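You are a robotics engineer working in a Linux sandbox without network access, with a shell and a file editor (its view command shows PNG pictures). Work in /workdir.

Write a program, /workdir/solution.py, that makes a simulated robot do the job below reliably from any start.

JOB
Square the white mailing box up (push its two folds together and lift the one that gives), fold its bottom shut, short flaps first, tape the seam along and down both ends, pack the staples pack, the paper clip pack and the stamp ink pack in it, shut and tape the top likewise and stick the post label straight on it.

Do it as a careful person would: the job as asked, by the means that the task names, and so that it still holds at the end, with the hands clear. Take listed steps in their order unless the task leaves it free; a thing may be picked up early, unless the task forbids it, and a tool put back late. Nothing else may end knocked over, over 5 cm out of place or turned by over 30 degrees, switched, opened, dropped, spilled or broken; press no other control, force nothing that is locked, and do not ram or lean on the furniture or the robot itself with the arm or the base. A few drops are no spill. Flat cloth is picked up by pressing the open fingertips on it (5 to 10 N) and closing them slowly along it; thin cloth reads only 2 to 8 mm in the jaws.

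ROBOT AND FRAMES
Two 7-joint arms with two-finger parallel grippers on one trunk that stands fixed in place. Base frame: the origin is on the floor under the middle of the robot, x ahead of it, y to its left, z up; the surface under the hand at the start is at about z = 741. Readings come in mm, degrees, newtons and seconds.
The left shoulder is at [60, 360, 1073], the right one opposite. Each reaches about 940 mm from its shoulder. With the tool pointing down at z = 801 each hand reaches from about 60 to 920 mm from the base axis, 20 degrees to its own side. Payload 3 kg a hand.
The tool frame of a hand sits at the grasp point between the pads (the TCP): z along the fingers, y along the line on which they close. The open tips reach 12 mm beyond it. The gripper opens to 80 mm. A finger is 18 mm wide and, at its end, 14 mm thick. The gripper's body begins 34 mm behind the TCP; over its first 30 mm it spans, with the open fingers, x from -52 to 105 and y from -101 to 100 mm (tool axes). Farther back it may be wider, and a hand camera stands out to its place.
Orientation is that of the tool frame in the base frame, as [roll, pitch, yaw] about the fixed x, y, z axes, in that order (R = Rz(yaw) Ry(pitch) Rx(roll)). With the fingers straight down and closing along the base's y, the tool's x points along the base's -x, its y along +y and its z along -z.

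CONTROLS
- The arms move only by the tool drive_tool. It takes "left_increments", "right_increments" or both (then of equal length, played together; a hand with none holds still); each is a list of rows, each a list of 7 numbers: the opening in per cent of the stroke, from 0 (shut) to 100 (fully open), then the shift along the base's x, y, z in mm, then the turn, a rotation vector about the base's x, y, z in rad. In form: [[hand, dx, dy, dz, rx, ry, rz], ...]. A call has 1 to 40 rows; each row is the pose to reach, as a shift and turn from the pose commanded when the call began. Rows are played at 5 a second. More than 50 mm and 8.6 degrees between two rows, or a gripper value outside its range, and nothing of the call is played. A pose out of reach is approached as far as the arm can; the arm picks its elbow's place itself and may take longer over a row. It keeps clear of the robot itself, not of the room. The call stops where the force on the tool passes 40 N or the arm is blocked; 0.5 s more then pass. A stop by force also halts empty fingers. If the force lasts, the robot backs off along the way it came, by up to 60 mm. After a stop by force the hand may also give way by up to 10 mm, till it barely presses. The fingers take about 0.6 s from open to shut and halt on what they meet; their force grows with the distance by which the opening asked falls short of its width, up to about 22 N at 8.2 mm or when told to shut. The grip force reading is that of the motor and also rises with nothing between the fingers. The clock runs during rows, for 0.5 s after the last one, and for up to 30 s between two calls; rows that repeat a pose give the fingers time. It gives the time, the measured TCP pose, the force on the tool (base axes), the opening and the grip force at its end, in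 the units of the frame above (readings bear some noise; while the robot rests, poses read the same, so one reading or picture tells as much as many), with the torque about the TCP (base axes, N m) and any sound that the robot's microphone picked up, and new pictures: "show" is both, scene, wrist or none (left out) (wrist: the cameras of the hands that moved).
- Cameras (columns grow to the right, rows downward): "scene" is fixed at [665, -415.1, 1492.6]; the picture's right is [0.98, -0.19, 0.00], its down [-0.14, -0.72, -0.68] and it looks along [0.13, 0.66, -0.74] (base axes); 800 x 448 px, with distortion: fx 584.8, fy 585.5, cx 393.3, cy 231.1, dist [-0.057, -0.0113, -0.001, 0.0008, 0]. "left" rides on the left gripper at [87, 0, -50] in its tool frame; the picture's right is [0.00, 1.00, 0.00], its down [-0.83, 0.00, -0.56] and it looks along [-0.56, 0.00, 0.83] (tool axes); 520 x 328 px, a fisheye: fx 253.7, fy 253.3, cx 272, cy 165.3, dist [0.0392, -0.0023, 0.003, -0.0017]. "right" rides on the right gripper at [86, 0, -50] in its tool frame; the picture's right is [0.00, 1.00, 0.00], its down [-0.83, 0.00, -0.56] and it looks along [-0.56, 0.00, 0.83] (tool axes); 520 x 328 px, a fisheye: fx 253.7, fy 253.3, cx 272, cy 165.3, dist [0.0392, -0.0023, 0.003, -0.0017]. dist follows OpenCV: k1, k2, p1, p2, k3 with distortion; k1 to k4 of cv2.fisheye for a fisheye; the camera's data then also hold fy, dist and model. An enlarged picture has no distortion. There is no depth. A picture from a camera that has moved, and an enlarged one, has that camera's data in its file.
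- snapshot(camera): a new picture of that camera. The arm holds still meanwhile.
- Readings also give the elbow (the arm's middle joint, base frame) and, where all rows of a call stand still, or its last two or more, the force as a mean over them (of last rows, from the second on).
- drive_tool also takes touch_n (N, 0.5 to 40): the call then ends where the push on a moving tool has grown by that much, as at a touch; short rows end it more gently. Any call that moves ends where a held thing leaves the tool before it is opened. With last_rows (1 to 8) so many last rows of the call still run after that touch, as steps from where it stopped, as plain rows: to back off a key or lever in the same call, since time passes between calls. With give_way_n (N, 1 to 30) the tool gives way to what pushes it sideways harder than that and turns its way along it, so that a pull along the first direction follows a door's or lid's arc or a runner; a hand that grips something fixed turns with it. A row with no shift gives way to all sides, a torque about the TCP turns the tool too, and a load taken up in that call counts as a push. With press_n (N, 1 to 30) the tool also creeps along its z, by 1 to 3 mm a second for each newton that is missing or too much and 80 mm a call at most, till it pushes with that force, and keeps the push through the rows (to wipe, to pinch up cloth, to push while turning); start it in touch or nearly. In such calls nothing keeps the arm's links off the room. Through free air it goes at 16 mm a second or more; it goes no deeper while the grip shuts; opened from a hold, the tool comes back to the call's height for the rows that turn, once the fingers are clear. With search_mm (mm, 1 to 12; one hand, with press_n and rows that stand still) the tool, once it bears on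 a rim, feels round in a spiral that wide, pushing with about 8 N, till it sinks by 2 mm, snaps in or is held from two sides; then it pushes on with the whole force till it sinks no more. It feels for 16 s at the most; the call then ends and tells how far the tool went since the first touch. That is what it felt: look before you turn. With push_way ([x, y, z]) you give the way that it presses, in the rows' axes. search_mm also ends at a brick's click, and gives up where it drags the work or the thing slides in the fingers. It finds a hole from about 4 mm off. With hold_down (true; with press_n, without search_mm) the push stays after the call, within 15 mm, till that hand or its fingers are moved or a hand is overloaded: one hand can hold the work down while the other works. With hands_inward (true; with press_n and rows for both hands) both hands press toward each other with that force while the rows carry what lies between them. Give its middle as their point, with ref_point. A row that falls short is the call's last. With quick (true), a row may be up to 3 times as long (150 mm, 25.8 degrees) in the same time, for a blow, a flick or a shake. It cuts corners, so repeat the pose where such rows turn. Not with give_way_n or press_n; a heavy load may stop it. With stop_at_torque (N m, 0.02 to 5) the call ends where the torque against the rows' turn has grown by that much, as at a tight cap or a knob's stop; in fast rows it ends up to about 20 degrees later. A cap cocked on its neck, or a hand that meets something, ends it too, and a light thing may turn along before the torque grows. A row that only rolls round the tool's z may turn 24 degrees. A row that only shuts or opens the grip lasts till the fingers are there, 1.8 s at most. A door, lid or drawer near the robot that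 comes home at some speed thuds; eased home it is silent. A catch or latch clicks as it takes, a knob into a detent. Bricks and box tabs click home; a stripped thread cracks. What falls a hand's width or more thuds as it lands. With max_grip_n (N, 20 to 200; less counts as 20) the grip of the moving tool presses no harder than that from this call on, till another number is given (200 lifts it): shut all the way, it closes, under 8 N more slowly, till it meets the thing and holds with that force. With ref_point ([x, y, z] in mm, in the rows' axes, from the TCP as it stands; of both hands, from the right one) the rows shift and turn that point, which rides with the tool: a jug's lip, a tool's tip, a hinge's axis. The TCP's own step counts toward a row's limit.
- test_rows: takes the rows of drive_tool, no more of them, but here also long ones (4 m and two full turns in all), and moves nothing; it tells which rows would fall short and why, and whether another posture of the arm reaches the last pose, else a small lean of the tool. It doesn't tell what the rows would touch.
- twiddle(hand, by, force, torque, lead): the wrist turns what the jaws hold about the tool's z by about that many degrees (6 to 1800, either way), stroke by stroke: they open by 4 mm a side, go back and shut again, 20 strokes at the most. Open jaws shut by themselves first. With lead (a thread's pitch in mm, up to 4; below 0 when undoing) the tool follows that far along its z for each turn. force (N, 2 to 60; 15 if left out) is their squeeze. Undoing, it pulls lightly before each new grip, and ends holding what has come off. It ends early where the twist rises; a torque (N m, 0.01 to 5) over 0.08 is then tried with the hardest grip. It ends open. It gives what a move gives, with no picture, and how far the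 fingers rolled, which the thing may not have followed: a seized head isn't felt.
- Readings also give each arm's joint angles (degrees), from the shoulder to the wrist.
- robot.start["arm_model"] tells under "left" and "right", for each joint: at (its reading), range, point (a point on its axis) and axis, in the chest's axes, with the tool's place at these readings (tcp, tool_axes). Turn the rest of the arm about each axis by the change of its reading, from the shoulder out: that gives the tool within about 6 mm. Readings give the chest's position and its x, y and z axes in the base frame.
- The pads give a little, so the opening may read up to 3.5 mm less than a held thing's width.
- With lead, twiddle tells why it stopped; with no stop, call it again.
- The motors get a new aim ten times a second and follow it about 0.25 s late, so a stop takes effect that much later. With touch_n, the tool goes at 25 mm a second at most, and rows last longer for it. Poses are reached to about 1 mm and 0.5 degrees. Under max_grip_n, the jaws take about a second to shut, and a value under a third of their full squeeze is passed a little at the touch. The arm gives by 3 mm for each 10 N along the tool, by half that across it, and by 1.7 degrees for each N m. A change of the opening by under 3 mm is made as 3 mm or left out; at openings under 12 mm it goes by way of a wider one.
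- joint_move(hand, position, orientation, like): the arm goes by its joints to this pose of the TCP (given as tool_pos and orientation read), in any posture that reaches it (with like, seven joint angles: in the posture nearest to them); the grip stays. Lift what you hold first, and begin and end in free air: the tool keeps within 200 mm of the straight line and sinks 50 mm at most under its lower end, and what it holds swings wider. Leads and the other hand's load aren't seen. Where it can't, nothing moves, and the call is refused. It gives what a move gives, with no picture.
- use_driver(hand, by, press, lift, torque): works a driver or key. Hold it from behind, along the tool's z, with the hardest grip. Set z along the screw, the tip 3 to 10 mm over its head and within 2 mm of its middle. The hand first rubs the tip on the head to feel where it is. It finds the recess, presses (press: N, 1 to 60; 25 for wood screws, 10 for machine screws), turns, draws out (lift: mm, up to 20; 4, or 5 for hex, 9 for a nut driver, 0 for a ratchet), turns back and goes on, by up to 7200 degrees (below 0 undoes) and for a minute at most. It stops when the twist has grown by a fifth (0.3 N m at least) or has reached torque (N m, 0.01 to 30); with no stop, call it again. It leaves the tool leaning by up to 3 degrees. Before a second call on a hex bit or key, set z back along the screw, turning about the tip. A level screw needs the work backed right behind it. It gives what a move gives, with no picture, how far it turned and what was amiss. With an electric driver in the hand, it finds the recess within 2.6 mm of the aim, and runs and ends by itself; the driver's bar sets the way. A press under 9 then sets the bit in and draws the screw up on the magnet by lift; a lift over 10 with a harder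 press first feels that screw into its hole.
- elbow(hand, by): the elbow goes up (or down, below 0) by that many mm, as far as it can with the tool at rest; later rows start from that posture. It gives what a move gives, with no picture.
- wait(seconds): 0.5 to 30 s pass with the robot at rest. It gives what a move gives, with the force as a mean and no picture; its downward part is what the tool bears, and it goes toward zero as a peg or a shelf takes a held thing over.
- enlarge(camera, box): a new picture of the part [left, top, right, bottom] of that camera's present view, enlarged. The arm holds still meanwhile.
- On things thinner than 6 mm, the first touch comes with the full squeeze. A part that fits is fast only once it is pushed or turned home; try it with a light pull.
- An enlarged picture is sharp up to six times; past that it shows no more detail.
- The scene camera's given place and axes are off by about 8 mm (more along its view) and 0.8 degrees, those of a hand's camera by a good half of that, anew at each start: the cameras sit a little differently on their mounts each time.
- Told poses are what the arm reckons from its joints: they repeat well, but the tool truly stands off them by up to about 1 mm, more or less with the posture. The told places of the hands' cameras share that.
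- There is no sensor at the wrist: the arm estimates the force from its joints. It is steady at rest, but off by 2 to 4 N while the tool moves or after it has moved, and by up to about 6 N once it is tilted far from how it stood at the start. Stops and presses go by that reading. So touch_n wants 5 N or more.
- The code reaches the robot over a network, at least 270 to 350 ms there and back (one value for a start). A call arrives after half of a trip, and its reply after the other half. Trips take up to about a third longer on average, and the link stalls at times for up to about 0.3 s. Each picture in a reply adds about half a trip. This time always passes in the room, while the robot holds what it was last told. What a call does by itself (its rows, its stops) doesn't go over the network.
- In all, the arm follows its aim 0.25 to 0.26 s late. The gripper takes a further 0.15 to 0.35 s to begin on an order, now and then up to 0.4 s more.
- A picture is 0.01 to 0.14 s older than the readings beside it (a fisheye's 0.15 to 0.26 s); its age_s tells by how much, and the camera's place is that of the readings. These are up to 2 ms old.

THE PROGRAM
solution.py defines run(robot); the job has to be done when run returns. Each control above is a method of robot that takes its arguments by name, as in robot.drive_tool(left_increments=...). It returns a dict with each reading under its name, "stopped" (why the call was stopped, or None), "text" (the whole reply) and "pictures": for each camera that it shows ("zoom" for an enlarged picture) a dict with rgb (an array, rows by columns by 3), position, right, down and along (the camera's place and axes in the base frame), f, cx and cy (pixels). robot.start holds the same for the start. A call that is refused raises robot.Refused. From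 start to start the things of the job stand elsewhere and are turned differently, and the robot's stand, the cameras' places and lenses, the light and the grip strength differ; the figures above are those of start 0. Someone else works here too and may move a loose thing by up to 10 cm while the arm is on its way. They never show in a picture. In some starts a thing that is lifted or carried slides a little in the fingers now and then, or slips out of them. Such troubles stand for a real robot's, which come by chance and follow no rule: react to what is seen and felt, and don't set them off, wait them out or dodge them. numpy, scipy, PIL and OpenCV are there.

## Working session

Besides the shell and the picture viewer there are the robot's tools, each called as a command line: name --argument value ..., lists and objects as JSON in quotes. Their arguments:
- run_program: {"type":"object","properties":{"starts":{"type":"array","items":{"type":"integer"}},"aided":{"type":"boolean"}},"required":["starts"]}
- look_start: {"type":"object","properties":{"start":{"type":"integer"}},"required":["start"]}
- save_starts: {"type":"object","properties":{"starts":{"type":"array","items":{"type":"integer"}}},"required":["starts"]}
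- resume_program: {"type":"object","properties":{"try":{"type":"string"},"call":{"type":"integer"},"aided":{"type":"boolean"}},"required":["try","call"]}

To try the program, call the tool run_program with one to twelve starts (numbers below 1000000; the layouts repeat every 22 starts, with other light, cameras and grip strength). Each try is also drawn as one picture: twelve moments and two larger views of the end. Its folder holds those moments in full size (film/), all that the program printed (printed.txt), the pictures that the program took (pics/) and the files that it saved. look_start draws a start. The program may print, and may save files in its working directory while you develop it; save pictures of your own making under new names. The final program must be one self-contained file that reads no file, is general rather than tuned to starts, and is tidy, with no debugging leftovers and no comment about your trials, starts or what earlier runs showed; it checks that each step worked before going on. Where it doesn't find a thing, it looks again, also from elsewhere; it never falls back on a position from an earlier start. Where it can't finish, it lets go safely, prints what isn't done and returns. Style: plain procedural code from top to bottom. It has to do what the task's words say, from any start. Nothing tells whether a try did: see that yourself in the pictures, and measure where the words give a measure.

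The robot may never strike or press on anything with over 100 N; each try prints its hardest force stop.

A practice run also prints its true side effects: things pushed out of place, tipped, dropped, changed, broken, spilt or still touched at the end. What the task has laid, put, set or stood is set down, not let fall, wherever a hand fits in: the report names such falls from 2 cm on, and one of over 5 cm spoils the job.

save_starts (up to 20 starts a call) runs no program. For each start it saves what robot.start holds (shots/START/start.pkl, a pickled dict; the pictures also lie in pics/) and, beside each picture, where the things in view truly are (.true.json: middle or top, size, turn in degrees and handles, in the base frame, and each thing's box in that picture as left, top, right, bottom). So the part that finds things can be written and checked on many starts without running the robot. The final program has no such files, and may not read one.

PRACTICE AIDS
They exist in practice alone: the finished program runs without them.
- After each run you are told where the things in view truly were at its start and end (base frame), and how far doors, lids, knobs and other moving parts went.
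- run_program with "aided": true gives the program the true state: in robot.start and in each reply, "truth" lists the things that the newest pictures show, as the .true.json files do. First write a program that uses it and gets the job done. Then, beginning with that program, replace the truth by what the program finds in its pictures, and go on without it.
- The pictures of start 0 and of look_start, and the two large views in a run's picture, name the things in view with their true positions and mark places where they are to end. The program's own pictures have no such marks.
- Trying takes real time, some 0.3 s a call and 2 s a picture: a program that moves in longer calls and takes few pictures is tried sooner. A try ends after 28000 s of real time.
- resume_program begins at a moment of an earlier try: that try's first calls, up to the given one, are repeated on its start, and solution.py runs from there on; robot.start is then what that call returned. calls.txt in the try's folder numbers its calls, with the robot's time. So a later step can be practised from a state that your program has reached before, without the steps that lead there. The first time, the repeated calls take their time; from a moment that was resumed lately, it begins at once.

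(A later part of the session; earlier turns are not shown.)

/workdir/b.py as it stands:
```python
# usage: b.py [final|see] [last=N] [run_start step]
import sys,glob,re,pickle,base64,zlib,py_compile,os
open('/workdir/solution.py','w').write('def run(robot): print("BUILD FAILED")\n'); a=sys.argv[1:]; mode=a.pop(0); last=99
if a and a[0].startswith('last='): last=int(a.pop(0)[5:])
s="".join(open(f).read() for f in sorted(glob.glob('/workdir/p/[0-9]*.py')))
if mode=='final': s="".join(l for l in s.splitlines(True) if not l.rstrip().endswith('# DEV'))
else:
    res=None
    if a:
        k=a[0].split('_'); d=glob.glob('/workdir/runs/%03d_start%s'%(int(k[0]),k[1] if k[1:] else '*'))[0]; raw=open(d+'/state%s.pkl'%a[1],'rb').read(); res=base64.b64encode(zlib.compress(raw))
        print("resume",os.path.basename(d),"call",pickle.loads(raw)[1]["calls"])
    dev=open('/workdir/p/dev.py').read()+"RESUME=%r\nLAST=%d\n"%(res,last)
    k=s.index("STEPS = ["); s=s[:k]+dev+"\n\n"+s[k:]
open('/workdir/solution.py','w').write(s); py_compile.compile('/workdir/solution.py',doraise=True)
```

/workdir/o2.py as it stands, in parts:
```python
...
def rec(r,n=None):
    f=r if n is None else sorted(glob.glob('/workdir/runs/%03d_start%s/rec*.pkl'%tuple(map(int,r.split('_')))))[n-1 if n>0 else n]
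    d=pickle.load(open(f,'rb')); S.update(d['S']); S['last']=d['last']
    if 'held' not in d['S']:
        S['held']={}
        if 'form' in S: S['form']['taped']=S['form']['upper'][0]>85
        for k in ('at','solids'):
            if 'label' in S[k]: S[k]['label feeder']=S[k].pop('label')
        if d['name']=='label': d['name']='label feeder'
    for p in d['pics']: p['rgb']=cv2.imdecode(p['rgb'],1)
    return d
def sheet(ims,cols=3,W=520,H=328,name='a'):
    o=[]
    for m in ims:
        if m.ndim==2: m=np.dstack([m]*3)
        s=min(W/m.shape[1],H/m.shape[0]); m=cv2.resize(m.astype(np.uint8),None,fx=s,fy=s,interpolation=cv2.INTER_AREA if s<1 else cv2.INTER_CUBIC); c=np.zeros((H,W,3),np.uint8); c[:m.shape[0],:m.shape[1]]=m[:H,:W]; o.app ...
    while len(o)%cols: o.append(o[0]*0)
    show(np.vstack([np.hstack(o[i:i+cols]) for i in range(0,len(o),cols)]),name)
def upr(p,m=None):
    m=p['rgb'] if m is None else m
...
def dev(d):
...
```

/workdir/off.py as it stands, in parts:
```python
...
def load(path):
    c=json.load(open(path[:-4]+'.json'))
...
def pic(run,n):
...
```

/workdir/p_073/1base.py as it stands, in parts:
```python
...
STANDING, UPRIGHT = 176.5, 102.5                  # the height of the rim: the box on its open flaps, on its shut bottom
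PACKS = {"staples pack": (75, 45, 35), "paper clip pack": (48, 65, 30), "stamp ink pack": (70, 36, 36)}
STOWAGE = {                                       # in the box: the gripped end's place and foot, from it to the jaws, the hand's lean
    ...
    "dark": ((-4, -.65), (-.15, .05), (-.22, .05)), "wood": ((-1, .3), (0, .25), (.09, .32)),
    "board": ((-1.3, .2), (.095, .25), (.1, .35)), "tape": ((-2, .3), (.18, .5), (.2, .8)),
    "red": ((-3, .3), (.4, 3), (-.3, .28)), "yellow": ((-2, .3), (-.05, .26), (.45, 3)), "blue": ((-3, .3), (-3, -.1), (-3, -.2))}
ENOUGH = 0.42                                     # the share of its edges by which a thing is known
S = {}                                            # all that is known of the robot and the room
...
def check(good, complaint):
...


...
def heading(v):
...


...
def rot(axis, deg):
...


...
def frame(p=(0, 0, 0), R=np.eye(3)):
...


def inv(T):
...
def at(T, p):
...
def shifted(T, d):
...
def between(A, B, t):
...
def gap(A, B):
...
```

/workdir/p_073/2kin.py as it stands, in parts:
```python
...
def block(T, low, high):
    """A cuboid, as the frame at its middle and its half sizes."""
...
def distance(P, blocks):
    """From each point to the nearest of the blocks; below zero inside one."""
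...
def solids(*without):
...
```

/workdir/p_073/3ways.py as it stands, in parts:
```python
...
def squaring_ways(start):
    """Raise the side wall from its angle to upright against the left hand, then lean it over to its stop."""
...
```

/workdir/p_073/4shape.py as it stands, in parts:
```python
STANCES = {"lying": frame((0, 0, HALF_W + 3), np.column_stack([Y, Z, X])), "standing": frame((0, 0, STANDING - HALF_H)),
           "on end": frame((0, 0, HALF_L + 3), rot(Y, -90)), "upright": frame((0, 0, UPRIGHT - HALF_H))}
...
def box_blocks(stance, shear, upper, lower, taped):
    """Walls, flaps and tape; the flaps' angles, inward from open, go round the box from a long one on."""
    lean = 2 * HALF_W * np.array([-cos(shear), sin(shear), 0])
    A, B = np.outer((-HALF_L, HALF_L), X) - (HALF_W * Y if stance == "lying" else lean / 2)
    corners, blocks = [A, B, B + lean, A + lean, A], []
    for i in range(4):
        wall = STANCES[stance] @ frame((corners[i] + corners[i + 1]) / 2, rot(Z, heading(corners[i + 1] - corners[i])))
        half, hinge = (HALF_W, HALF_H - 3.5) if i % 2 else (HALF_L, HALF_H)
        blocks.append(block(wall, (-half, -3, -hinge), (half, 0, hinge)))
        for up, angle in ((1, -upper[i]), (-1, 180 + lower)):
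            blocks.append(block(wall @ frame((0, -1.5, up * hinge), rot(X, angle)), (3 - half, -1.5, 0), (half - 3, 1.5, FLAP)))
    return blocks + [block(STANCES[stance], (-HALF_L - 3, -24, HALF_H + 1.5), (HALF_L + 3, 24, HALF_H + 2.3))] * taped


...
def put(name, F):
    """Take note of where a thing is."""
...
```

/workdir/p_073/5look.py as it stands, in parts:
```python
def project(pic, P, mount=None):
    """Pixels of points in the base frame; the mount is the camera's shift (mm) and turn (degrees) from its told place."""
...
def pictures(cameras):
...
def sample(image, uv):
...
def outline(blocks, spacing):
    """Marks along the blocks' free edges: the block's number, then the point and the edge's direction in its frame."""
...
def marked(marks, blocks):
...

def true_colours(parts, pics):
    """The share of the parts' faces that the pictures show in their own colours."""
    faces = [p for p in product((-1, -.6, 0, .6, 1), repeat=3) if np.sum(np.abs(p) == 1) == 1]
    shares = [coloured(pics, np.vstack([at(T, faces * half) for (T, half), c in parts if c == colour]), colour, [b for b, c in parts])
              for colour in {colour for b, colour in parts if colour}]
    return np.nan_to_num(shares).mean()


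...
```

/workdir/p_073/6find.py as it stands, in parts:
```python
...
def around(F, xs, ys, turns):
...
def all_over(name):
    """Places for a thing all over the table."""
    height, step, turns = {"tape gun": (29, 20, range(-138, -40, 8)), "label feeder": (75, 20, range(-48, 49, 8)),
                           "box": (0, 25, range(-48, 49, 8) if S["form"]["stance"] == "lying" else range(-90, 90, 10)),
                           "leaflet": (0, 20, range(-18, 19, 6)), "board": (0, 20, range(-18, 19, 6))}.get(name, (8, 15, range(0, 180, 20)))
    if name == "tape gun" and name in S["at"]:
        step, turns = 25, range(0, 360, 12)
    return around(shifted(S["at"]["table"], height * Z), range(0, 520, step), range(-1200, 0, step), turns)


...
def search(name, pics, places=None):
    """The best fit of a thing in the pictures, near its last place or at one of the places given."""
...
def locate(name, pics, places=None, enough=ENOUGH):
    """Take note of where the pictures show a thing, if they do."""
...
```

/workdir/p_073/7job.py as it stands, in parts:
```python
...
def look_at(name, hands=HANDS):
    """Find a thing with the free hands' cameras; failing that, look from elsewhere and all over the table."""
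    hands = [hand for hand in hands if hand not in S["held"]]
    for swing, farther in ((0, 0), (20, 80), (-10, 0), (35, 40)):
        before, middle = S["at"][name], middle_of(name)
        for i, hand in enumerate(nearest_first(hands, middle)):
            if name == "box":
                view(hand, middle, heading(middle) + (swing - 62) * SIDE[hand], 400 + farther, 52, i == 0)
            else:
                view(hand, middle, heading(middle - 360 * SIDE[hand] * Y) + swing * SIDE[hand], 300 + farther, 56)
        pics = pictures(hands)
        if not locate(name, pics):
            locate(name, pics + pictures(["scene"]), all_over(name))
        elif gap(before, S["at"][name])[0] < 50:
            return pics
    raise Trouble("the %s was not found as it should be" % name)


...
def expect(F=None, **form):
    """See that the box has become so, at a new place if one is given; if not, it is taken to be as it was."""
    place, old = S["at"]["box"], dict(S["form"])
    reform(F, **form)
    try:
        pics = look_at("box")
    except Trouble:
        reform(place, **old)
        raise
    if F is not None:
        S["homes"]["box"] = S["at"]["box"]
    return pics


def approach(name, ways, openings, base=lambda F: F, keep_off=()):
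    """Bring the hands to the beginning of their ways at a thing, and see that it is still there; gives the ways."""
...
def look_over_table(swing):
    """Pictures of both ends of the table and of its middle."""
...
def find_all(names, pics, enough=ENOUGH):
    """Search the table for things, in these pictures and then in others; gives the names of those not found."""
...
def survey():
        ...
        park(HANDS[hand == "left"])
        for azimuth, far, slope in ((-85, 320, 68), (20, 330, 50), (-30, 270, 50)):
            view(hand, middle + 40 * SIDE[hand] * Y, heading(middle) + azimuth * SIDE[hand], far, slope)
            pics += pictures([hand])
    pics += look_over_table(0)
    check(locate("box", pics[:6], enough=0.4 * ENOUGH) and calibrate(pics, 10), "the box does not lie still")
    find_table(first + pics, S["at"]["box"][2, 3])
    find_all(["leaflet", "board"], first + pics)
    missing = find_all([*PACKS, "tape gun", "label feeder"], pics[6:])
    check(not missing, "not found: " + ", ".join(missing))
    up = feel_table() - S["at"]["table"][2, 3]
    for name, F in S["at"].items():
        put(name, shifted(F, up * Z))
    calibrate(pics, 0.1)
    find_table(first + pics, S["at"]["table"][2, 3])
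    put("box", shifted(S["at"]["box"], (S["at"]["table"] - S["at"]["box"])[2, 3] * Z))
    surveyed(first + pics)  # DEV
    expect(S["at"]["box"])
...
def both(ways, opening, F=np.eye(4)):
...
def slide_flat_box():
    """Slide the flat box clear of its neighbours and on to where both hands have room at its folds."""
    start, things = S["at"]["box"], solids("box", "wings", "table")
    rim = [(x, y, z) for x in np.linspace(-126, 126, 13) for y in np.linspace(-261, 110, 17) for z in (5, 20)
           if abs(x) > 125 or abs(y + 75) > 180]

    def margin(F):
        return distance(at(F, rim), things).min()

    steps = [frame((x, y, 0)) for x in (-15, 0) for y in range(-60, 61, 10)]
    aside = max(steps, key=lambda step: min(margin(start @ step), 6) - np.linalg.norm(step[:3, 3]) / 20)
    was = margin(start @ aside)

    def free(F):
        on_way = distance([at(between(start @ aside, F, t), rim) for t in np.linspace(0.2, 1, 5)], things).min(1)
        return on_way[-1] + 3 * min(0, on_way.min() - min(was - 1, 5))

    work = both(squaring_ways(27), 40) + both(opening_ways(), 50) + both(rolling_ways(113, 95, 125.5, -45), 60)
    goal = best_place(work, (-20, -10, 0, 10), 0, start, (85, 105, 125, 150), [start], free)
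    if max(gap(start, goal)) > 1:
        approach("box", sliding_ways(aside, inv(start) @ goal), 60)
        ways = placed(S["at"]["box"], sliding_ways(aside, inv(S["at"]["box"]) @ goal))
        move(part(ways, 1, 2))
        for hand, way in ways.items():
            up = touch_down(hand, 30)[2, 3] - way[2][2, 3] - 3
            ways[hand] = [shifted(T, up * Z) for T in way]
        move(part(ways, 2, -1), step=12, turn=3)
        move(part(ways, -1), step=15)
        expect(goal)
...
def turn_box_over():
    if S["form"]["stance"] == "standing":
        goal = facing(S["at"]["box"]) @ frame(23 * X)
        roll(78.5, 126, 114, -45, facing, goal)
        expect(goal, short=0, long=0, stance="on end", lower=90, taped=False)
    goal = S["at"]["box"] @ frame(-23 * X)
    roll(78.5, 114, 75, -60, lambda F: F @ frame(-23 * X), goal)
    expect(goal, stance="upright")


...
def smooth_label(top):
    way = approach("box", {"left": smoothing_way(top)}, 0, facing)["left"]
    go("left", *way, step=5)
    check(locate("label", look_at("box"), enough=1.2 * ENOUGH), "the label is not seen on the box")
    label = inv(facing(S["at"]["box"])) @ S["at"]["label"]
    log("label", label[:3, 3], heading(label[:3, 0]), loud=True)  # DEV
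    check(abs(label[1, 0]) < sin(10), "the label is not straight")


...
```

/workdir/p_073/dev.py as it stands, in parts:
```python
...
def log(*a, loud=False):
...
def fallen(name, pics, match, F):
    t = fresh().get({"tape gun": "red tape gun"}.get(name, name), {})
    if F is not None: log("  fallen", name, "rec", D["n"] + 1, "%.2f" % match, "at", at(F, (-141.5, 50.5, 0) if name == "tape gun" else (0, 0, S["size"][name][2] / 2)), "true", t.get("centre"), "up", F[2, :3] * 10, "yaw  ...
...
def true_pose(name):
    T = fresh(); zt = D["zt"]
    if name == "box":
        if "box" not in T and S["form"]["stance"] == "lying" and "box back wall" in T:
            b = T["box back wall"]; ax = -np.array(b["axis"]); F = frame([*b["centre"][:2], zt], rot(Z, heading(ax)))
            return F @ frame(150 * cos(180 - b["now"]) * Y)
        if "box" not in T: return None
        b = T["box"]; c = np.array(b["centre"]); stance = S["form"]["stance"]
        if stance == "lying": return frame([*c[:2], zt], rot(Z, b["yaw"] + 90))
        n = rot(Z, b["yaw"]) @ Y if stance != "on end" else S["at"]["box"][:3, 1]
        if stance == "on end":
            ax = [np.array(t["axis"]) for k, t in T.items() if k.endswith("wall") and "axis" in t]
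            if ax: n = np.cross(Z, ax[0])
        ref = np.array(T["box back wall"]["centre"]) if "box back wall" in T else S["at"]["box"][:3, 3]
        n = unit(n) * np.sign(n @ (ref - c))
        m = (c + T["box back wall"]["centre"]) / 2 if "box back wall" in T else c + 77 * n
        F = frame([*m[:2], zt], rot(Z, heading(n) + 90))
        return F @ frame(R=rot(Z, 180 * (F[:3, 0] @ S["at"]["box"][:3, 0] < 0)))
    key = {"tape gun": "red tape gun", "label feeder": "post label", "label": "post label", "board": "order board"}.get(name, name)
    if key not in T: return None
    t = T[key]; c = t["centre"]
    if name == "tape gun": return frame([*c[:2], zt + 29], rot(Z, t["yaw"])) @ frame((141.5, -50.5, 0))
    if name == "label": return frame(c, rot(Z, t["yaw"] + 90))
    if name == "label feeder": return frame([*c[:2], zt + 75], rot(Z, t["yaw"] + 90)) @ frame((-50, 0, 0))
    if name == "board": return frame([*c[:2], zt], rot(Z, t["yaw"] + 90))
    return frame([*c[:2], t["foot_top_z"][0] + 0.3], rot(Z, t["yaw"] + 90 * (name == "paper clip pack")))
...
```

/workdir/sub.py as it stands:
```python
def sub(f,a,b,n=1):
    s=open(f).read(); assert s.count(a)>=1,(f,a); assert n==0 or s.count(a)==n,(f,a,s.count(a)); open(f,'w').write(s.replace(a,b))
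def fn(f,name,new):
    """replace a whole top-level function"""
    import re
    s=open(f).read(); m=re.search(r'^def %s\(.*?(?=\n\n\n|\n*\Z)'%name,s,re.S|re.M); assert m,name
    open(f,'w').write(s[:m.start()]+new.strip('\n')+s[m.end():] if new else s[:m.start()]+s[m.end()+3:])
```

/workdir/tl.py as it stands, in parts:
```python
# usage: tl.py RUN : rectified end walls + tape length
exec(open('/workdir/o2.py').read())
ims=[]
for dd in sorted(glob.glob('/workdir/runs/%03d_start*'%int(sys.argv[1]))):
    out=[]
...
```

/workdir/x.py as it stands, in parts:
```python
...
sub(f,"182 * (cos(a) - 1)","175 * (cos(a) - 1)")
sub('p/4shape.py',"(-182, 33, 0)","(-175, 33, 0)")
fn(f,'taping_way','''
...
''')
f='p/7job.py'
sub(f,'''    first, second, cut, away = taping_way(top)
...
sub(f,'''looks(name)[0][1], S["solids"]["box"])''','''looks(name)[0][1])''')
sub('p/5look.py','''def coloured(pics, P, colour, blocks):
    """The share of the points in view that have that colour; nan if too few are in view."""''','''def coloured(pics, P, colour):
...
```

```bash
cd /workdir && cat > /tmp/e.py <<'E'
exec(open('/workdir/sub.py').read())
sub('p/1base.py','(.18, .5), (.2, .8))','(.18, .5), (.2, 1.1))')
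sub('p/4shape.py','''    corners, blocks = [A, B, B + lean, A + lean, A], []
''','''    corners, blocks = [A, B, B + lean, A + lean, A], []
    pose = STANCES[stance] @ frame(R=rot(Z, (shear - 90) * (stance == "on end")))
''')
sub('p/4shape.py','wall = STANCES[stance] @','wall = pose @')
sub('p/4shape.py','[block(STANCES[stance], (','[block(pose, (')
sub('p/6find.py','''    return around(shifted(S["at"]["table"], height * Z), range(0, 520, step), range(-1200, 0, step), turns)
''','''    places = around(shifted(S["at"]["table"], height * Z), range(0, 520, step), range(-1200, 0, step), turns)
    return places[distance(places[:, :3, 3], S["solids"].get("tape gun", [])) > 60] if name in PACKS else places
''')
sub('p/6find.py','''    """Places for a thing all over the table."""''','''    """Places for a thing all over the table; for a pack, none at the gun, whose handle is much like one."""''')
sub('p/7job.py','''    missing = find_all([*PACKS, "tape gun", "label feeder"], pics[6:])
''','''    missing = find_all(["tape gun", "label feeder"], pics[6:]) or find_all(PACKS, pics[6:])
''')
sub('p/7job.py','''            locate(name, pics + pictures(["scene"]), all_over(name))
''','''            locate(name, pics + (look_over_table(0) if swing < 0 and not S["held"] else pictures(["scene"])), all_over(name))
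''')
sub('p/7job.py','''    check(locate("label", look_at("box"), enough=1.2 * ENOUGH), "the label is not seen on the box")
''','''    pics = look_at("box")
    check(locate("label", pics, enough=0.8 * ENOUGH), "the label is not seen on the box")
    face = at(S["at"]["label"], list(product(range(-44, 45, 2), range(-10, 23, 2), [0])))
    check(min(contrast(pic, face) for pic in pics) > 0.22, "the label's print is not seen on the box")
''')
sub('p/5look.py','''def true_colours(''','''def contrast(pic, P):
    """By how much the darkest of the points are darker than most."""
    return np.ptp(np.percentile(sample(pic["tones"], project(pic, P)[None])[0, :, 0], (3, 60)))


def true_colours(''')
E
python3 /tmp/e.py; grep "tape gun rec\|== [1-8] " runs/073_start35/log.txt | cut -c1-120; cat > /tmp/a.py <<'E'
exec(open('/workdir/o2.py').read())
for s,n in ((33,35),(33,36),(34,35),(39,35),(39,36),(22,40),(25,34)):
    d=rec('/workdir/runs/073_start%d/rec%03d.pkl'%(s,n)); pics=dev(d)
    if d['kind']=='check': put('box',F); S['form']=form
    m,F,form=search('box',pics); e=inv(d['pose'])@F; print(s,d['kind'],'%.2f -> %.2f'%(d['fit'][0],m),e[:2,3],heading(e[:3,0]).round(1),form['shear'])
E
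python3 /tmp/a.py
```

```text
34    all tape gun rec 9 0.71 moved None err [-1.8 -1.7  3.7 -0.4]
47  == 1 slide the flat box clear call 47 clock 85 real 119 cpu 19
71  == 2 lift its fold call 71 clock 133 real 173 cpu 25
100  == 3 square it up call 100 clock 196 real 220 cpu 28
123  == 4 stand it bottom up call 123 clock 252 real 266 cpu 31
156  == 5 fold the bottom's short flaps call 156 clock 314 real 316 cpu 39
174  == 6 turn it for taping call 174 clock 357 real 356 cpu 43
195  == 7 fold the bottom's long flaps call 195 clock 400 real 408 cpu 52
222  == 8 tape the bottom call 222 clock 478 real 471 cpu 57
225    locate tape gun rec 27 0.63 moved [ 6.3 16.  25.1] err [-1.3 -0.5  1.4 -0.3]
230    check tape gun rec 28 0.63 moved [-1.   0.5 -0.1] err [-2.3  0.   1.4 -0.4]
240    held tape gun rec 29 0.68 [2.3 0.1 1. ]
33 locate 0.59 -> 0.56 [-1.4 -9.2] -0.1 92.13880496088856
33 check 0.40 -> 0.44 [ 4.4 -2.5] -3.7 87.97607736805445
34 locate 0.64 -> 0.71 [-1.4 -0.8] 0.1 87.63767939116828
39 locate 0.64 -> 0.64 [-1.1 -5. ] 0.2 90.10436746742927
39 check 0.45 -> 0.45 [-2.3 -9.1] 0.2 89.723760311282
22 locate 0.54 -> 0.62 [-1.  -0.8] 0.2 87.64419412753294
25 locate 0.56 -> 0.54 [-1.1 -6.2] -0.1 90.76151070037412
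```

```bash
cd /workdir && cat > /tmp/e.py <<'E'
exec(open('/workdir/sub.py').read())
sub('p/7job.py','expect(goal, short=0, long=0, stance="on end", lower=90, taped=False)','expect(goal, short=0, long=0, stance="on end", shear=180 - S["form"]["shear"], lower=90, taped=False)')
E
python3 /tmp/e.py; cat > /tmp/a.py <<'E'
exec(open('/workdir/o2.py').read())
for s,n in ((33,35),(33,36),(34,35),(39,35),(39,36),(22,40),(25,34)):
    d=rec('/workdir/runs/073_start%d/rec%03d.pkl'%(s,n)); pics=dev(d)
    if d['kind']=='check': put('box',F); S['form']=form
    else: S['form']['shear']=180-S['form']['shear']
    m,F,form=search('box',pics); e=inv(d['pose'])@F; print(s,d['kind'],'%.2f -> %.2f'%(d['fit'][0],m),e[:2,3],heading(e[:3,0]).round(1),form['shear'])
E
python3 /tmp/a.py; cat > mv.py <<'E'
# usage: mv.py RUN : when did things truly move
import sys,glob,pickle,numpy as np
for dd in sorted(glob.glob('/workdir/runs/%03d_start*'%int(sys.argv[1]))):
    last={}; out=[]
    for f in sorted(glob.glob(dd+'/rec*.pkl')):
        d=pickle.load(open(f,'rb'))
        for k in ('red tape gun','label feeder','order board','staples pack','paper clip pack','stamp ink pack','instruction sheet'):
            t=d['T'].get(k)
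            if t:
                if k in last:
                    m=np.linalg.norm(np.subtract(t['centre'],last[k][0]['centre'])); a=(t['yaw']-last[k][0]['yaw']+180)%360-180
                    if (m>6 or abs(a)>4) and not ('pack' in k and m>150): out.append('%s %.0f/%.0f calls %d-%d step %d'%(k.split()[-2 if 'pack' in k else -1],m,a,last[k][1],d['call'],d['step']))
                last[k]=t,d['call']
    print(dd[-11:],'; '.join(out))
E
python3 mv.py 73; python3 mv.py 65; python3 mv.py 63
```

```text
33 locate 0.59 -> 0.67 [-1.3 -0.2] -0.2 87.49341077874745
33 check 0.40 -> 0.49 [3.  2.9] 0.4 87.13498028951507
34 locate 0.64 -> 0.71 [-1.4 -0.7] 0.2 87.59929497423263
39 locate 0.64 -> 0.71 [-1.1 -0.5] 0.2 87.65660712730126
39 check 0.45 -> 0.53 [-1.5 -1.8] 0.6 86.21444578118113
22 locate 0.54 -> 0.63 [-0.9 -0.8] 0.1 87.58473208908306
25 locate 0.56 -> 0.65 [-1.1 -0.7] -0.4 87.76416773328772
073_start22 gun 545/67 calls 249-259 step 8; gun 545/-68 calls 264-332 step 9
073_start23 gun 636/84 calls 242-252 step 8; gun 635/-84 calls 257-421 step 12; staples 15/-75 calls 531-545 step 16; clip 83/-75 calls 531-545 step 16; ink 22/-74 calls 531-545 step 16; gun 541/80 calls 584-594 step 18; gun 540/-80 calls 599-646 step 18
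073_start25 gun 597/62 calls 216-226 step 8; gun 597/-61 calls 231-328 step 9; clip 50/-4 calls 428-432 step 13; staples 29/-72 calls 525-547 step 16; clip 44/-72 calls 534-547 step 16; ink 27/-72 calls 534-547 step 16; gun 554/67 calls 585-595 step 18; gun 555/-66 calls 600-645 step 18
073_start28 gun 2/5 calls 92-215 step 8; gun 630/75 calls 219-229 step 8; gun 630/-75 calls 235-333 step 9; ink 65/5 calls 456-461 step 14; staples 39/-51 calls 524-536 step 16; clip 19/-52 calls 524-536 step 16; ink 29/-51 calls 524-536 step 16; gun 545/64 calls 571-581 step 18; gun 545/-63 calls 586-632 step 18
073_start29 gun 641/83 calls 229-239 step 8; gun 639/-83 calls 244-342 step 9; staples 16/-74 calls 516-529 step 16; clip 84/-74 calls 516-529 step 16; ink 23/-74 calls 516-529 step 16; gun 564/92 calls 568-578 step 18; gun 565/-92 calls 583-629 step 18
073_start31 gun 627/73 calls 230-240 step 8; gun 624/-73 calls 245-406 step 12; ink 86/-1 calls 462-467 step 14; staples 22/-51 calls 529-541 step 16; clip 35/-52 calls 529-541 step 16; ink 14/-51 calls 529-541 step 16; gun 561/67 calls 576-586 step 18; gun 558/-67 calls 591-650 step 19
073_start33 gun 586/79 calls 237-247 step 8; gun 584/-79 calls 252-316 step 9; staples 58/-59 calls 536-558 step 16; clip 6/-59 calls 545-558 step 16; ink 56/-59 calls 545-558 step 16; gun 566/92 calls 594-604 step 18; gun 564/-92 calls 609-655 step 18
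073_start34 gun 608/61 calls 229-239 step 8; gun 608/-62 calls 244-342 step 9; staples 54/-49 calls 513-525 step 16; clip 17/-49 calls 513-525 step 16; ink 44/-49 calls 513-525 step 16; gun 529/57 calls 560-570 step 18; gun 528/-57 calls 575-621 step 18
073_start35 gun 49/25 calls 57-71 step 1; gun 588/59 calls 230-240 step 8; gun 587/-60 calls 245-312 step 9
073_start37 gun 621/80 calls 253-263 step 8; gun 621/-80 calls 268-335 step 9
073_start38 gun 545/61 calls 235-245 step 8; gun 546/-61 calls 250-318 step 9; clip 38/101 calls 514-527 step 16; ink 77/101 calls 514-527 step 16; gun 441/65 calls 561-570 step 18; staples 95/101 calls 505-570 step 18; gun 442/-65 calls 575-621 step 18
073_start39 gun 611/74 calls 234-244 step 8; gun 608/-74 calls 249-347 step 9; staples 49/-59 calls 515-527 step 16; clip 25/-59 calls 515-527 step 16; ink 39/-59 calls 515-527 step 16; gun 557/81 calls 562-571 step 18; gun 556/-81 calls 576-621 step 18
/065_start0 gun 544/66 calls 224-235 step 8; gun 545/-66 calls 240-306 step 9; clip 112/18 calls 436-441 step 13; clip 9/-2 calls 462-466 step 13; clip 8/4 calls 466-470 step 13; clip 19/-4 calls 519-524 step 13; ink 10/1 calls 519-524 step 13; clip 15/-11 calls 542-546 step 13; clip 11/0 calls 546-550 step 13; clip 102/-90 calls 559-564 step 13; ink 16/10 calls 559-564 step 13
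065_start10 gun 559/78 calls 233-243 step 8; gun 558/-77 calls 248-317 step 8; gun 561/75 calls 321-331 step 8; gun 561/-75 calls 336-434 step 9; staples 91/100 calls 602-617 step 16; clip 46/101 calls 602-617 step 16; ink 81/100 calls 602-617 step 16; gun 454/72 calls 652-661 step 18; gun 454/-73 calls 666-710 step 18
065_start12 
065_start14 gun 631/76 calls 218-229 step 8; gun 629/-75 calls 234-328 step 9; staples 7/1 calls 433-439 step 13; staples 47/-80 calls 510-523 step 16; clip 80/-80 calls 510-523 step 16; ink 48/-79 calls 510-523 step 16; gun 539/64 calls 558-568 step 18; gun 536/-64 calls 573-618 step 18
065_start15 gun 617/90 calls 235-245 step 8; gun 617/-91 calls 250-354 step 9; staples 6/0 calls 462-468 step 13; ink 7/1 calls 491-494 step 14; staples 48/-70 calls 536-550 step 16; clip 40/-70 calls 536-550 step 16; ink 37/-70 calls 536-550 step 16; gun 578/92 calls 589-599 step 18; gun 577/-92 calls 604-665 step 19
065_start16 gun 545/62 calls 222-232 step 8; gun 547/-62 calls 237-304 step 8; gun 216/0 calls 308-314 step 8
065_start17 gun 661/88 calls 273-284 step 8; gun 387/12 calls 289-320 step 8; gun 80/1 calls 320-326 step 8
/065_start8 gun 539/46 calls 224-233 step 8; gun 538/-45 calls 238-336 step 9; staples 72/103 calls 502-515 step 16; clip 64/103 calls 502-515 step 16; ink 62/103 calls 502-515 step 16; gun 447/49 calls 549-558 step 18; gun 446/-49 calls 563-606 step 18
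/063_start0 gun 544/73 calls 225-235 step 8; gun 545/-73 calls 240-305 step 8; gun 98/6 calls 309-315 step 8; gun 501/63 calls 330-340 step 8; gun 547/-69 calls 345-410 step 8; gun 547/71 calls 414-424 step 8
/063_start1 gun 634/81 calls 239-249 step 8; gun 633/-81 calls 254-321 step 8; gun 634/83 calls 326-336 step 8; gun 633/-83 calls 341-408 step 8; gun 635/85 calls 413-423 step 8; gun 633/-85 calls 428-495 step 8; gun 634/88 calls 500-510 step 8
063_start11 gun 588/79 calls 238-248 step 8; gun 537/-68 calls 253-290 step 8; gun 165/-11 calls 309-341 step 8; gun 589/79 calls 345-355 step 8; gun 588/-80 calls 360-421 step 8; gun 263/-35 calls 425-432 step 8
/063_start2 gun 547/66 calls 252-262 step 8; gun 546/-66 calls 267-363 step 9; staples 22/-52 calls 536-548 step 16; clip 38/-52 calls 536-548 step 16; ink 13/-52 calls 536-548 step 16; gun 493/72 calls 583-593 step 18; gun 493/-72 calls 598-640 step 18
/063_start3 gun 624/67 calls 215-225 step 8; gun 621/-67 calls 230-294 step 8; gun 623/65 calls 298-308 step 8; gun 620/-65 calls 313-377 step 8; gun 623/66 calls 381-391 step 8; gun 621/-66 calls 396-461 step 8; gun 623/67 calls 465-475 step 8
/063_start5 gun 564/84 calls 230-240 step 8; gun 565/-84 calls 245-309 step 9; staples 21/-61 calls 526-549 step 16; clip 46/-61 calls 537-549 step 16; ink 10/-61 calls 537-549 step 16; gun 553/88 calls 584-593 step 18; gun 554/-88 calls 598-657 step 19
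/063_start6 gun 610/82 calls 244-254 step 8; gun 612/-82 calls 259-322 step 8; gun 613/78 calls 326-337 step 8; gun 613/-78 calls 342-406 step 8; gun 614/78 calls 410-421 step 8
/063_start8 gun 533/47 calls 222-231 step 8; gun 534/-47 calls 236-299 step 8; gun 534/51 calls 303-312 step 8; gun 534/-50 calls 317-382 step 8; gun 533/51 calls 386-395 step 8; gun 535/-51 calls 400-493 step 9; staples 56/-78 calls 659-672 step 16; clip 119/-77 calls 659-672 step 16; ink 60/-77 calls 659-672 step 16; gun 429/49 calls 707-716 step 18; gun 430/-49 calls 721-765 step 18; gun 429/55 calls 789-797 step 18; gun 429/-55 calls 802-844 step 18
```

```bash
cd /workdir && sed -i "s/ and not ('pack' in k and m>150)/ and not ('pack' in k and (m>150 or d['step']>14)) and not ('gun' in k and m>300)/" mv.py; awk '/== 1 /{f=1} /== 2 /{f=0} f' runs/073_start35/log.txt | cut -c1-160; cat > /tmp/a.py <<'E'
exec(open('/workdir/o2.py').read())
ims=[]
for n in (13,14,15):
    d=rec('/workdir/runs/073_start35/rec%03d.pkl'%n); print(n,d['kind'],d['call'],len(d['pics']))
    ims+=[upr(p) if p['name']!='scene' else p['rgb'] for p in d['pics']]
    if d['pose'] is not None: G=S['at']['tape gun']; print(at(inv(d['pose'])@G,[(-295,22,-15),(-295,44,-15),(-180,17,-29),(-180,74,-29),(-104,60,0)]), at(inv(S['at']['table']),d['pose'][:3,3]),heading(d['pose'][:3,0]))
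sheet(ims[:6],3,420,260)
E
python3 /tmp/a.py
```

```text
47  == 1 slide the flat box clear call 47 clock 85 real 119 cpu 19
47  place [  85.  -508.5    0. ] -28.0 room 22 clear 20
48  travel left [ 50.5  44.6 -20.8  93.9  46.2  40.5  95.5] room 24
52  travel right [  0.4  30.7   3.1 113.2  26.4  39.4  68.3] room 24
57    check box rec 13 0.66 moved [0.1 0.7 0.1] err [-0.6  1.6  1.4 -0. ] [ 2.  0.  0. -0.  0.] [0. 0. 0. 0. 0.]
63  travel right [ 79.6 -47.4 -63.3 146.1 -45.2  63.8  -0.1] room 28
67  travel left [ 36.5   9.4  -0.  114.7   3.3  52.9 -42.3] room 46
71    locate box rec 14 0.78 moved [ 2.  -0.1  0.2] err [-0.7 -0.6  1.4 -0.5] [ 2.  0. -0. -0.  0.] [ 0.  0. -0. -0.  0.]
13 check 57 3
[[-107.2 -234.2   15.4]
 [ -87.3 -243.7   15.4]
 [-161.  -335.9    1.4]
 [-109.5 -360.4    1.4]
 [-154.8 -423.    30.4]] [ 210.7 -534.8   -1.4] 4.0
14 locate 71 2
[[ 155.6 -247.5   15.4]
 [ 177.5 -245.2   15.4]
 [ 162.5 -362.4    1.4]
 [ 219.2 -356.5    1.4]
 [ 213.1 -433.5   30.4]] [  87.8 -508.8   -1.4] -27.332359492167686
15 check 85 3
[[ 158.2 -245.6   15.4]
 [ 180.1 -243.    15.4]
 [ 166.5 -360.4    1.4]
 [ 223.1 -353.8    1.4]
 [ 217.9 -431.    30.4]] [  88.  -509.    -1.4] -28.0
```

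View /workdir/v/a.png

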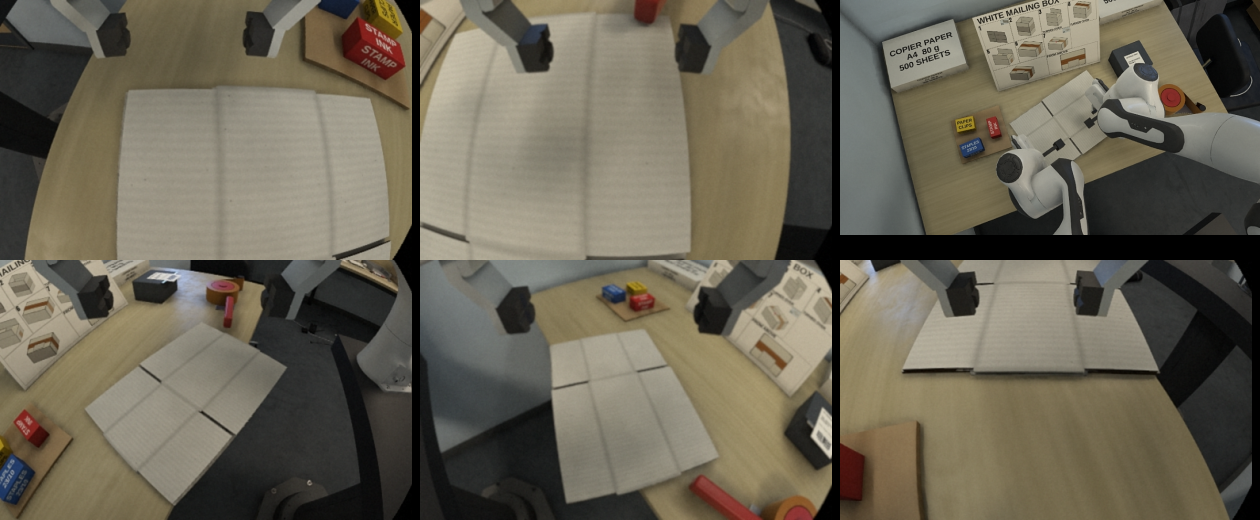

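```bash
cd /workdir && cat dry.py | cut -c1-220
```

```text
import os; os.environ['OMP_NUM_THREADS']='1'; os.environ['OPENBLAS_NUM_THREADS']='1'
import warnings; warnings.simplefilter("ignore")
import sys,io,contextlib,json,glob
exec(compile(open('/workdir/solution.py').read(),'/workdir/solution.py','exec'))
_o=open('/workdir/off.py').read(); exec(_o[_o.index('def truths'):_o.index("exec(open('/workdir/src/kin")])
from multiprocessing import Pool
class Fake:
    class Refused(Exception): pass
    def __init__(s,i):
        s.start=start(i); T=truths(i); s.worst={}; s.i=i; s.tilt=0
        for k in ("red tape gun","post label","order board"):
            if k not in T:
                t=dict(truths(9)[k]); M=TB[i]@inv(TB[9]); T[k]=dict(t,centre=at(M,t["centre"]),yaw=t["yaw"]+heading(M[:3,0]))
                if k=="order board": T[k]["centre"]=np.mean([T[n]["centre"] for n in PACKS],0)
                T[k]["foot_top_z"]=[999,999]
        s.start["truth"]=list(T.values()); s.r={k:v for k,v in s.start.items() if k not in("truth",)}; s.r["text"]="snap rip"
    def set(s,h,q):
        T=chain(h,q)[0][0]; s.r[h+"_gripper_width"]=S["grip"][h]+4 if S["grip"][h] else 22; s.r.update({h+"_joint angles":q,h+"_tool_pos":T[:3,3],h+"_orientation":Rotation.from_matrix(T[:3,:3]).as_euler("xyz",degrees=Tru
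    def joint_move(s,hand,like,**k): 
        s.set(hand,np.array(like)); s.r["stopped"]=None
        if holds(hand,"tape gun"): s.tilt=max(s.tilt,round(np.degrees(np.arccos(measured(hand)[2,0]))))
        return dict(s.r)
    def drive_tool(s,**k):
        s.r["text"]=s.r["heard"]="snap rip"; s.r["stopped"]=None
        hs=[h for h in HANDS if h+"_increments" in k]
        for j in range(len(k[hs[0]+"_increments"])):
            for h in hs:
                row=k[h+"_increments"][j]; A=S["aim"][h]; T=frame(A[:3,3]+row[1:4],Rotation.from_rotvec(row[4:]).as_matrix()@A[:3,:3])
                if "touch_n" in k and T[2,3]<D["zt"]+11.5: s.r["stopped"]="touch"; return dict(s.r)
                q,m=solve(h,T,s.r[h+"_joint angles"],3); s.set(h,q[0])
                if m[0]>3: s.r["text"]="out of reach"
            if j%3==0:
                (P,r),(P2,r2)=[balls(h,s.r[h+"_joint angles"]) for h in HANDS]
                M=cdist(P[0],P2[0])-r2-r[:,None]; W=[(M.min(),"arms%d,%d"%np.unravel_index(M.argmin(),M.shape))]+[((distance(p[0],b)-rr).min(),n[:7]) for p,rr in((P,r),(P2,r2)) for n,b in S["solids"].items() if n in("roo
                for d,n in W:
                    if d<(12 if D["step"] in (8,18) else -4.5)*(n[:4]=="arms"):
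                        fs=[f for f in traceback.extract_stack() if f.filename.endswith("solution.py") and f.name not in("call","move","go","run","grip")]
                        key="%d %s"%(D["step"],n); v=(round(d),"%d%s"%(fs[0].lineno,"".join("/"+f.name[:6] for f in fs[1:]))); s.worst[key]=min(s.worst.get(key,v),v)
        return dict(s.r)
    def wait(s,**k): return dict(s.r)
    def snapshot(s,**k): return dict(s.r)
TB=pickle.load(open('/workdir/tables.pkl','rb')); TB[12]=pickle.load(open('/workdir/tables2.pkl','rb'))[12]
def pictures(c): return []
def find_table(p,h):
    F=TB[S["robot"].robot.i].copy(); F[2,3]=D["zt"]; put("table",F); put("room",F); return True
def locate(name,*a,**k):
    if name not in S["at"]:
        D["moved"]=0; put(name,true_pose(name) if name!="leaflet" else S["at"]["table"]@frame((LF[S["robot"].robot.i],-600,0)))
    return True
LF=pickle.load(open('/workdir/leaf.pkl','rb'))
def still_there(*a): return True
def calibrate(*a): return True
def coloured(*a): return 1.
def seen_hold(h,c): return S["held"][h][1]
def dev_fail(): print("Stopped",sys.exc_info()[1])
_grip=grip
def grip(h,mm):
    _grip(h,mm); return mm+4 if mm else 22
def f(i):
    os.chdir('/tmp'); S.clear(); D.clear(); D.update(dry=1,calls=0,T={},n=0,t0=time.time()); o=io.StringIO(); R=Fake(i); t=time.time()
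    with contextlib.redirect_stdout(o):
        try: run(R)
        except Exception: print("Stopped crash",traceback.format_exc()[-700:].replace("\n"," "))
    o=o.getvalue(); open('/tmp/dry%d.txt'%i,'w').write(o); L=o.split("\n")
    rooms=[int(l.split()[-1]) for l in L if l.startswith("travel")]+[99]
    return "%2d step %d tilt %d room %d %s %s"%(i,D["step"],R.tilt,min(rooms),R.worst,[l for l in L if l.startswith("Stopped")])
if __name__=="__main__":
    for s in Pool(2).imap(f,[int(a) for a in sys.argv[1:]] or range(22)): print(s,flush=True)
```

```bash
cd /workdir && cat > /tmp/e.py <<'E'
exec(open('/workdir/sub.py').read())
s=open('p/7job.py').read()
a=s.index('    start, things = S["at"]["box"], solids("box", "wings", "table")\n    rim ='); b=s.index('    work = both(squaring_ways(27), 40)')
s=s[:a]+'''    def low_edges(blocks):
        P = marked(outline(blocks, 6), blocks)[0]
        return P[P[:, 2] < start[2, 3] + 25]

    def margin(F, most):
        """The room round the box; the gun, which turns at the lightest touch, counts thrice."""
        room = [min(most, distance(P, [block(F, (-126, -261, -99), (126, 110, 99))]).min()) for P in (gun, others)]
        return min(room) + 2 * min(0, room[0] - 6)

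    def free(F):
        return margin(F, 25) + 3 * min(0, 1 - margin(beside, 6) + min(margin(between(beside, F, t), 6) for t in np.linspace(0.1, 1, 10)))

    start = S["at"]["box"]
    gun, others = low_edges(S["solids"]["tape gun"]), low_edges(solids("box", "wings", "table", "room", "tape gun"))
    steps = [frame((x, y, 0), rot(Z, turn)) for x in (-30, -15, 0) for y in range(-60, 61, 5) for turn in (-6, -3, 0, 3, 6)]
    handle = at(inv(start) @ S["at"]["tape gun"], (-290, 33, 0))
    aside = max(steps, key=lambda T: margin(start @ T, 6) - sum(gap(T, np.eye(4))) / 20 - abs(at(T, handle) - handle)[0] / 5)
    beside = start @ aside
'''+s[b:]
s=s.replace('''    if max(gap(start, goal)) > 1:
        approach("box", sl''','''    log("aside", aside[:2, 3], heading(aside[:3, 0]).round(), np.array([[distance(P, [block(F, (-126, -261, -99), (126, 110, 99))]).min() for F in [start] + [between(beside, goal, t) for t in (0, .1, .2, .4, .6, .8, 1)]] for P in (gun, others)]).round().astype(int).tolist())  # DEV
    if max(gap(start, goal)) > 1:
        approach("box", sl''')
open('p/7job.py','w').write(s)
E
python3 /tmp/e.py; python3 b.py see last=4; sed -i 's/^def coloured(\*a): return 1\./def coloured(*a): return 1.\ndef contrast(*a): return 1./; s/^def pictures(c): return \[\]/def pictures(c): return [0]/' dry.py; timeout 570 python3 dry.py | cut -c1-200; for i in $(seq 0 21); do echo $i $(grep "^aside\|^place" /tmp/dry$i.txt | head -2); done
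```

```text
 0 step 0 tilt 0 room 99 {} ['Stopped crash Traceback (most recent call last):   File "/workdir/dry.py", line 63, in f     try: run(R)          ~~~^^^   File "/workdir/solution.py", line 1963, in run 
 1 step 0 tilt 0 room 99 {} ['Stopped crash Traceback (most recent call last):   File "/workdir/dry.py", line 63, in f     try: run(R)          ~~~^^^   File "/workdir/solution.py", line 1963, in run 
 2 step 0 tilt 0 room 99 {} ['Stopped crash Traceback (most recent call last):   File "/workdir/dry.py", line 63, in f     try: run(R)          ~~~^^^   File "/workdir/solution.py", line 1963, in run 
 3 step 0 tilt 0 room 99 {} ['Stopped crash Traceback (most recent call last):   File "/workdir/dry.py", line 63, in f     try: run(R)          ~~~^^^   File "/workdir/solution.py", line 1963, in run 
 4 step 0 tilt 0 room 99 {} ['Stopped crash Traceback (most recent call last):   File "/workdir/dry.py", line 63, in f     try: run(R)          ~~~^^^   File "/workdir/solution.py", line 1963, in run 
 5 step 0 tilt 0 room 99 {} ['Stopped crash Traceback (most recent call last):   File "/workdir/dry.py", line 63, in f     try: run(R)          ~~~^^^   File "/workdir/solution.py", line 1963, in run 
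 6 step 0 tilt 0 room 99 {} ['Stopped crash Traceback (most recent call last):   File "/workdir/dry.py", line 63, in f     try: run(R)          ~~~^^^   File "/workdir/solution.py", line 1963, in run 
 7 step 0 tilt 0 room 99 {} ['Stopped crash Traceback (most recent call last):   File "/workdir/dry.py", line 63, in f     try: run(R)          ~~~^^^   File "/workdir/solution.py", line 1963, in run 
 8 step 0 tilt 0 room 99 {} ['Stopped crash Traceback (most recent call last):   File "/workdir/dry.py", line 63, in f     try: run(R)          ~~~^^^   File "/workdir/solution.py", line 1963, in run 
 9 step 0 tilt 0 room 99 {} ['Stopped crash Traceback (most recent call last):   File "/workdir/dry.py", line 63, in f     try: run(R)          ~~~^^^   File "/workdir/solution.py", line 1963, in run 
10 step 0 tilt 0 room 99 {} ['Stopped crash Traceback (most recent call last):   File "/workdir/dry.py", line 63, in f     try: run(R)          ~~~^^^   File "/workdir/solution.py", line 1963, in run 
11 step 0 tilt 0 room 99 {} ['Stopped crash Traceback (most recent call last):   File "/workdir/dry.py", line 63, in f     try: run(R)          ~~~^^^   File "/workdir/solution.py", line 1963, in run 
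12 step 0 tilt 0 room 99 {} ['Stopped crash Traceback (most recent call last):   File "/workdir/dry.py", line 63, in f     try: run(R)          ~~~^^^   File "/workdir/solution.py", line 1963, in run 
13 step 0 tilt 0 room 99 {} ['Stopped crash Traceback (most recent call last):   File "/workdir/dry.py", line 63, in f     try: run(R)          ~~~^^^   File "/workdir/solution.py", line 1963, in run 
14 step 0 tilt 0 room 99 {} ['Stopped crash Traceback (most recent call last):   File "/workdir/dry.py", line 63, in f     try: run(R)          ~~~^^^   File "/workdir/solution.py", line 1963, in run 
15 step 0 tilt 0 room 99 {} ['Stopped crash Traceback (most recent call last):   File "/workdir/dry.py", line 63, in f     try: run(R)          ~~~^^^   File "/workdir/solution.py", line 1963, in run 
16 step 0 tilt 0 room 99 {} ['Stopped crash Traceback (most recent call last):   File "/workdir/dry.py", line 63, in f     try: run(R)          ~~~^^^   File "/workdir/solution.py", line 1963, in run 
17 step 0 tilt 0 room 99 {} ['Stopped crash Traceback (most recent call last):   File "/workdir/dry.py", line 63, in f     try: run(R)          ~~~^^^   File "/workdir/solution.py", line 1963, in run 
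18 step 0 tilt 0 room 99 {} ['Stopped crash Traceback (most recent call last):   File "/workdir/dry.py", line 63, in f     try: run(R)          ~~~^^^   File "/workdir/solution.py", line 1963, in run 
19 step 0 tilt 0 room 99 {} ['Stopped crash Traceback (most recent call last):   File "/workdir/dry.py", line 63, in f     try: run(R)          ~~~^^^   File "/workdir/solution.py", line 1963, in run 
20 step 0 tilt 0 room 99 {} ['Stopped crash Traceback (most recent call last):   File "/workdir/dry.py", line 63, in f     try: run(R)          ~~~^^^   File "/workdir/solution.py", line 1963, in run 
21 step 0 tilt 0 room 99 {} ['Stopped crash Traceback (most recent call last):   File "/workdir/dry.py", line 63, in f     try: run(R)          ~~~^^^   File "/workdir/solution.py", line 1963, in run 
0
1
2
3
4
5
6
7
8
9
10
11
12
13
14
15
16
17
18
19
20
21
```

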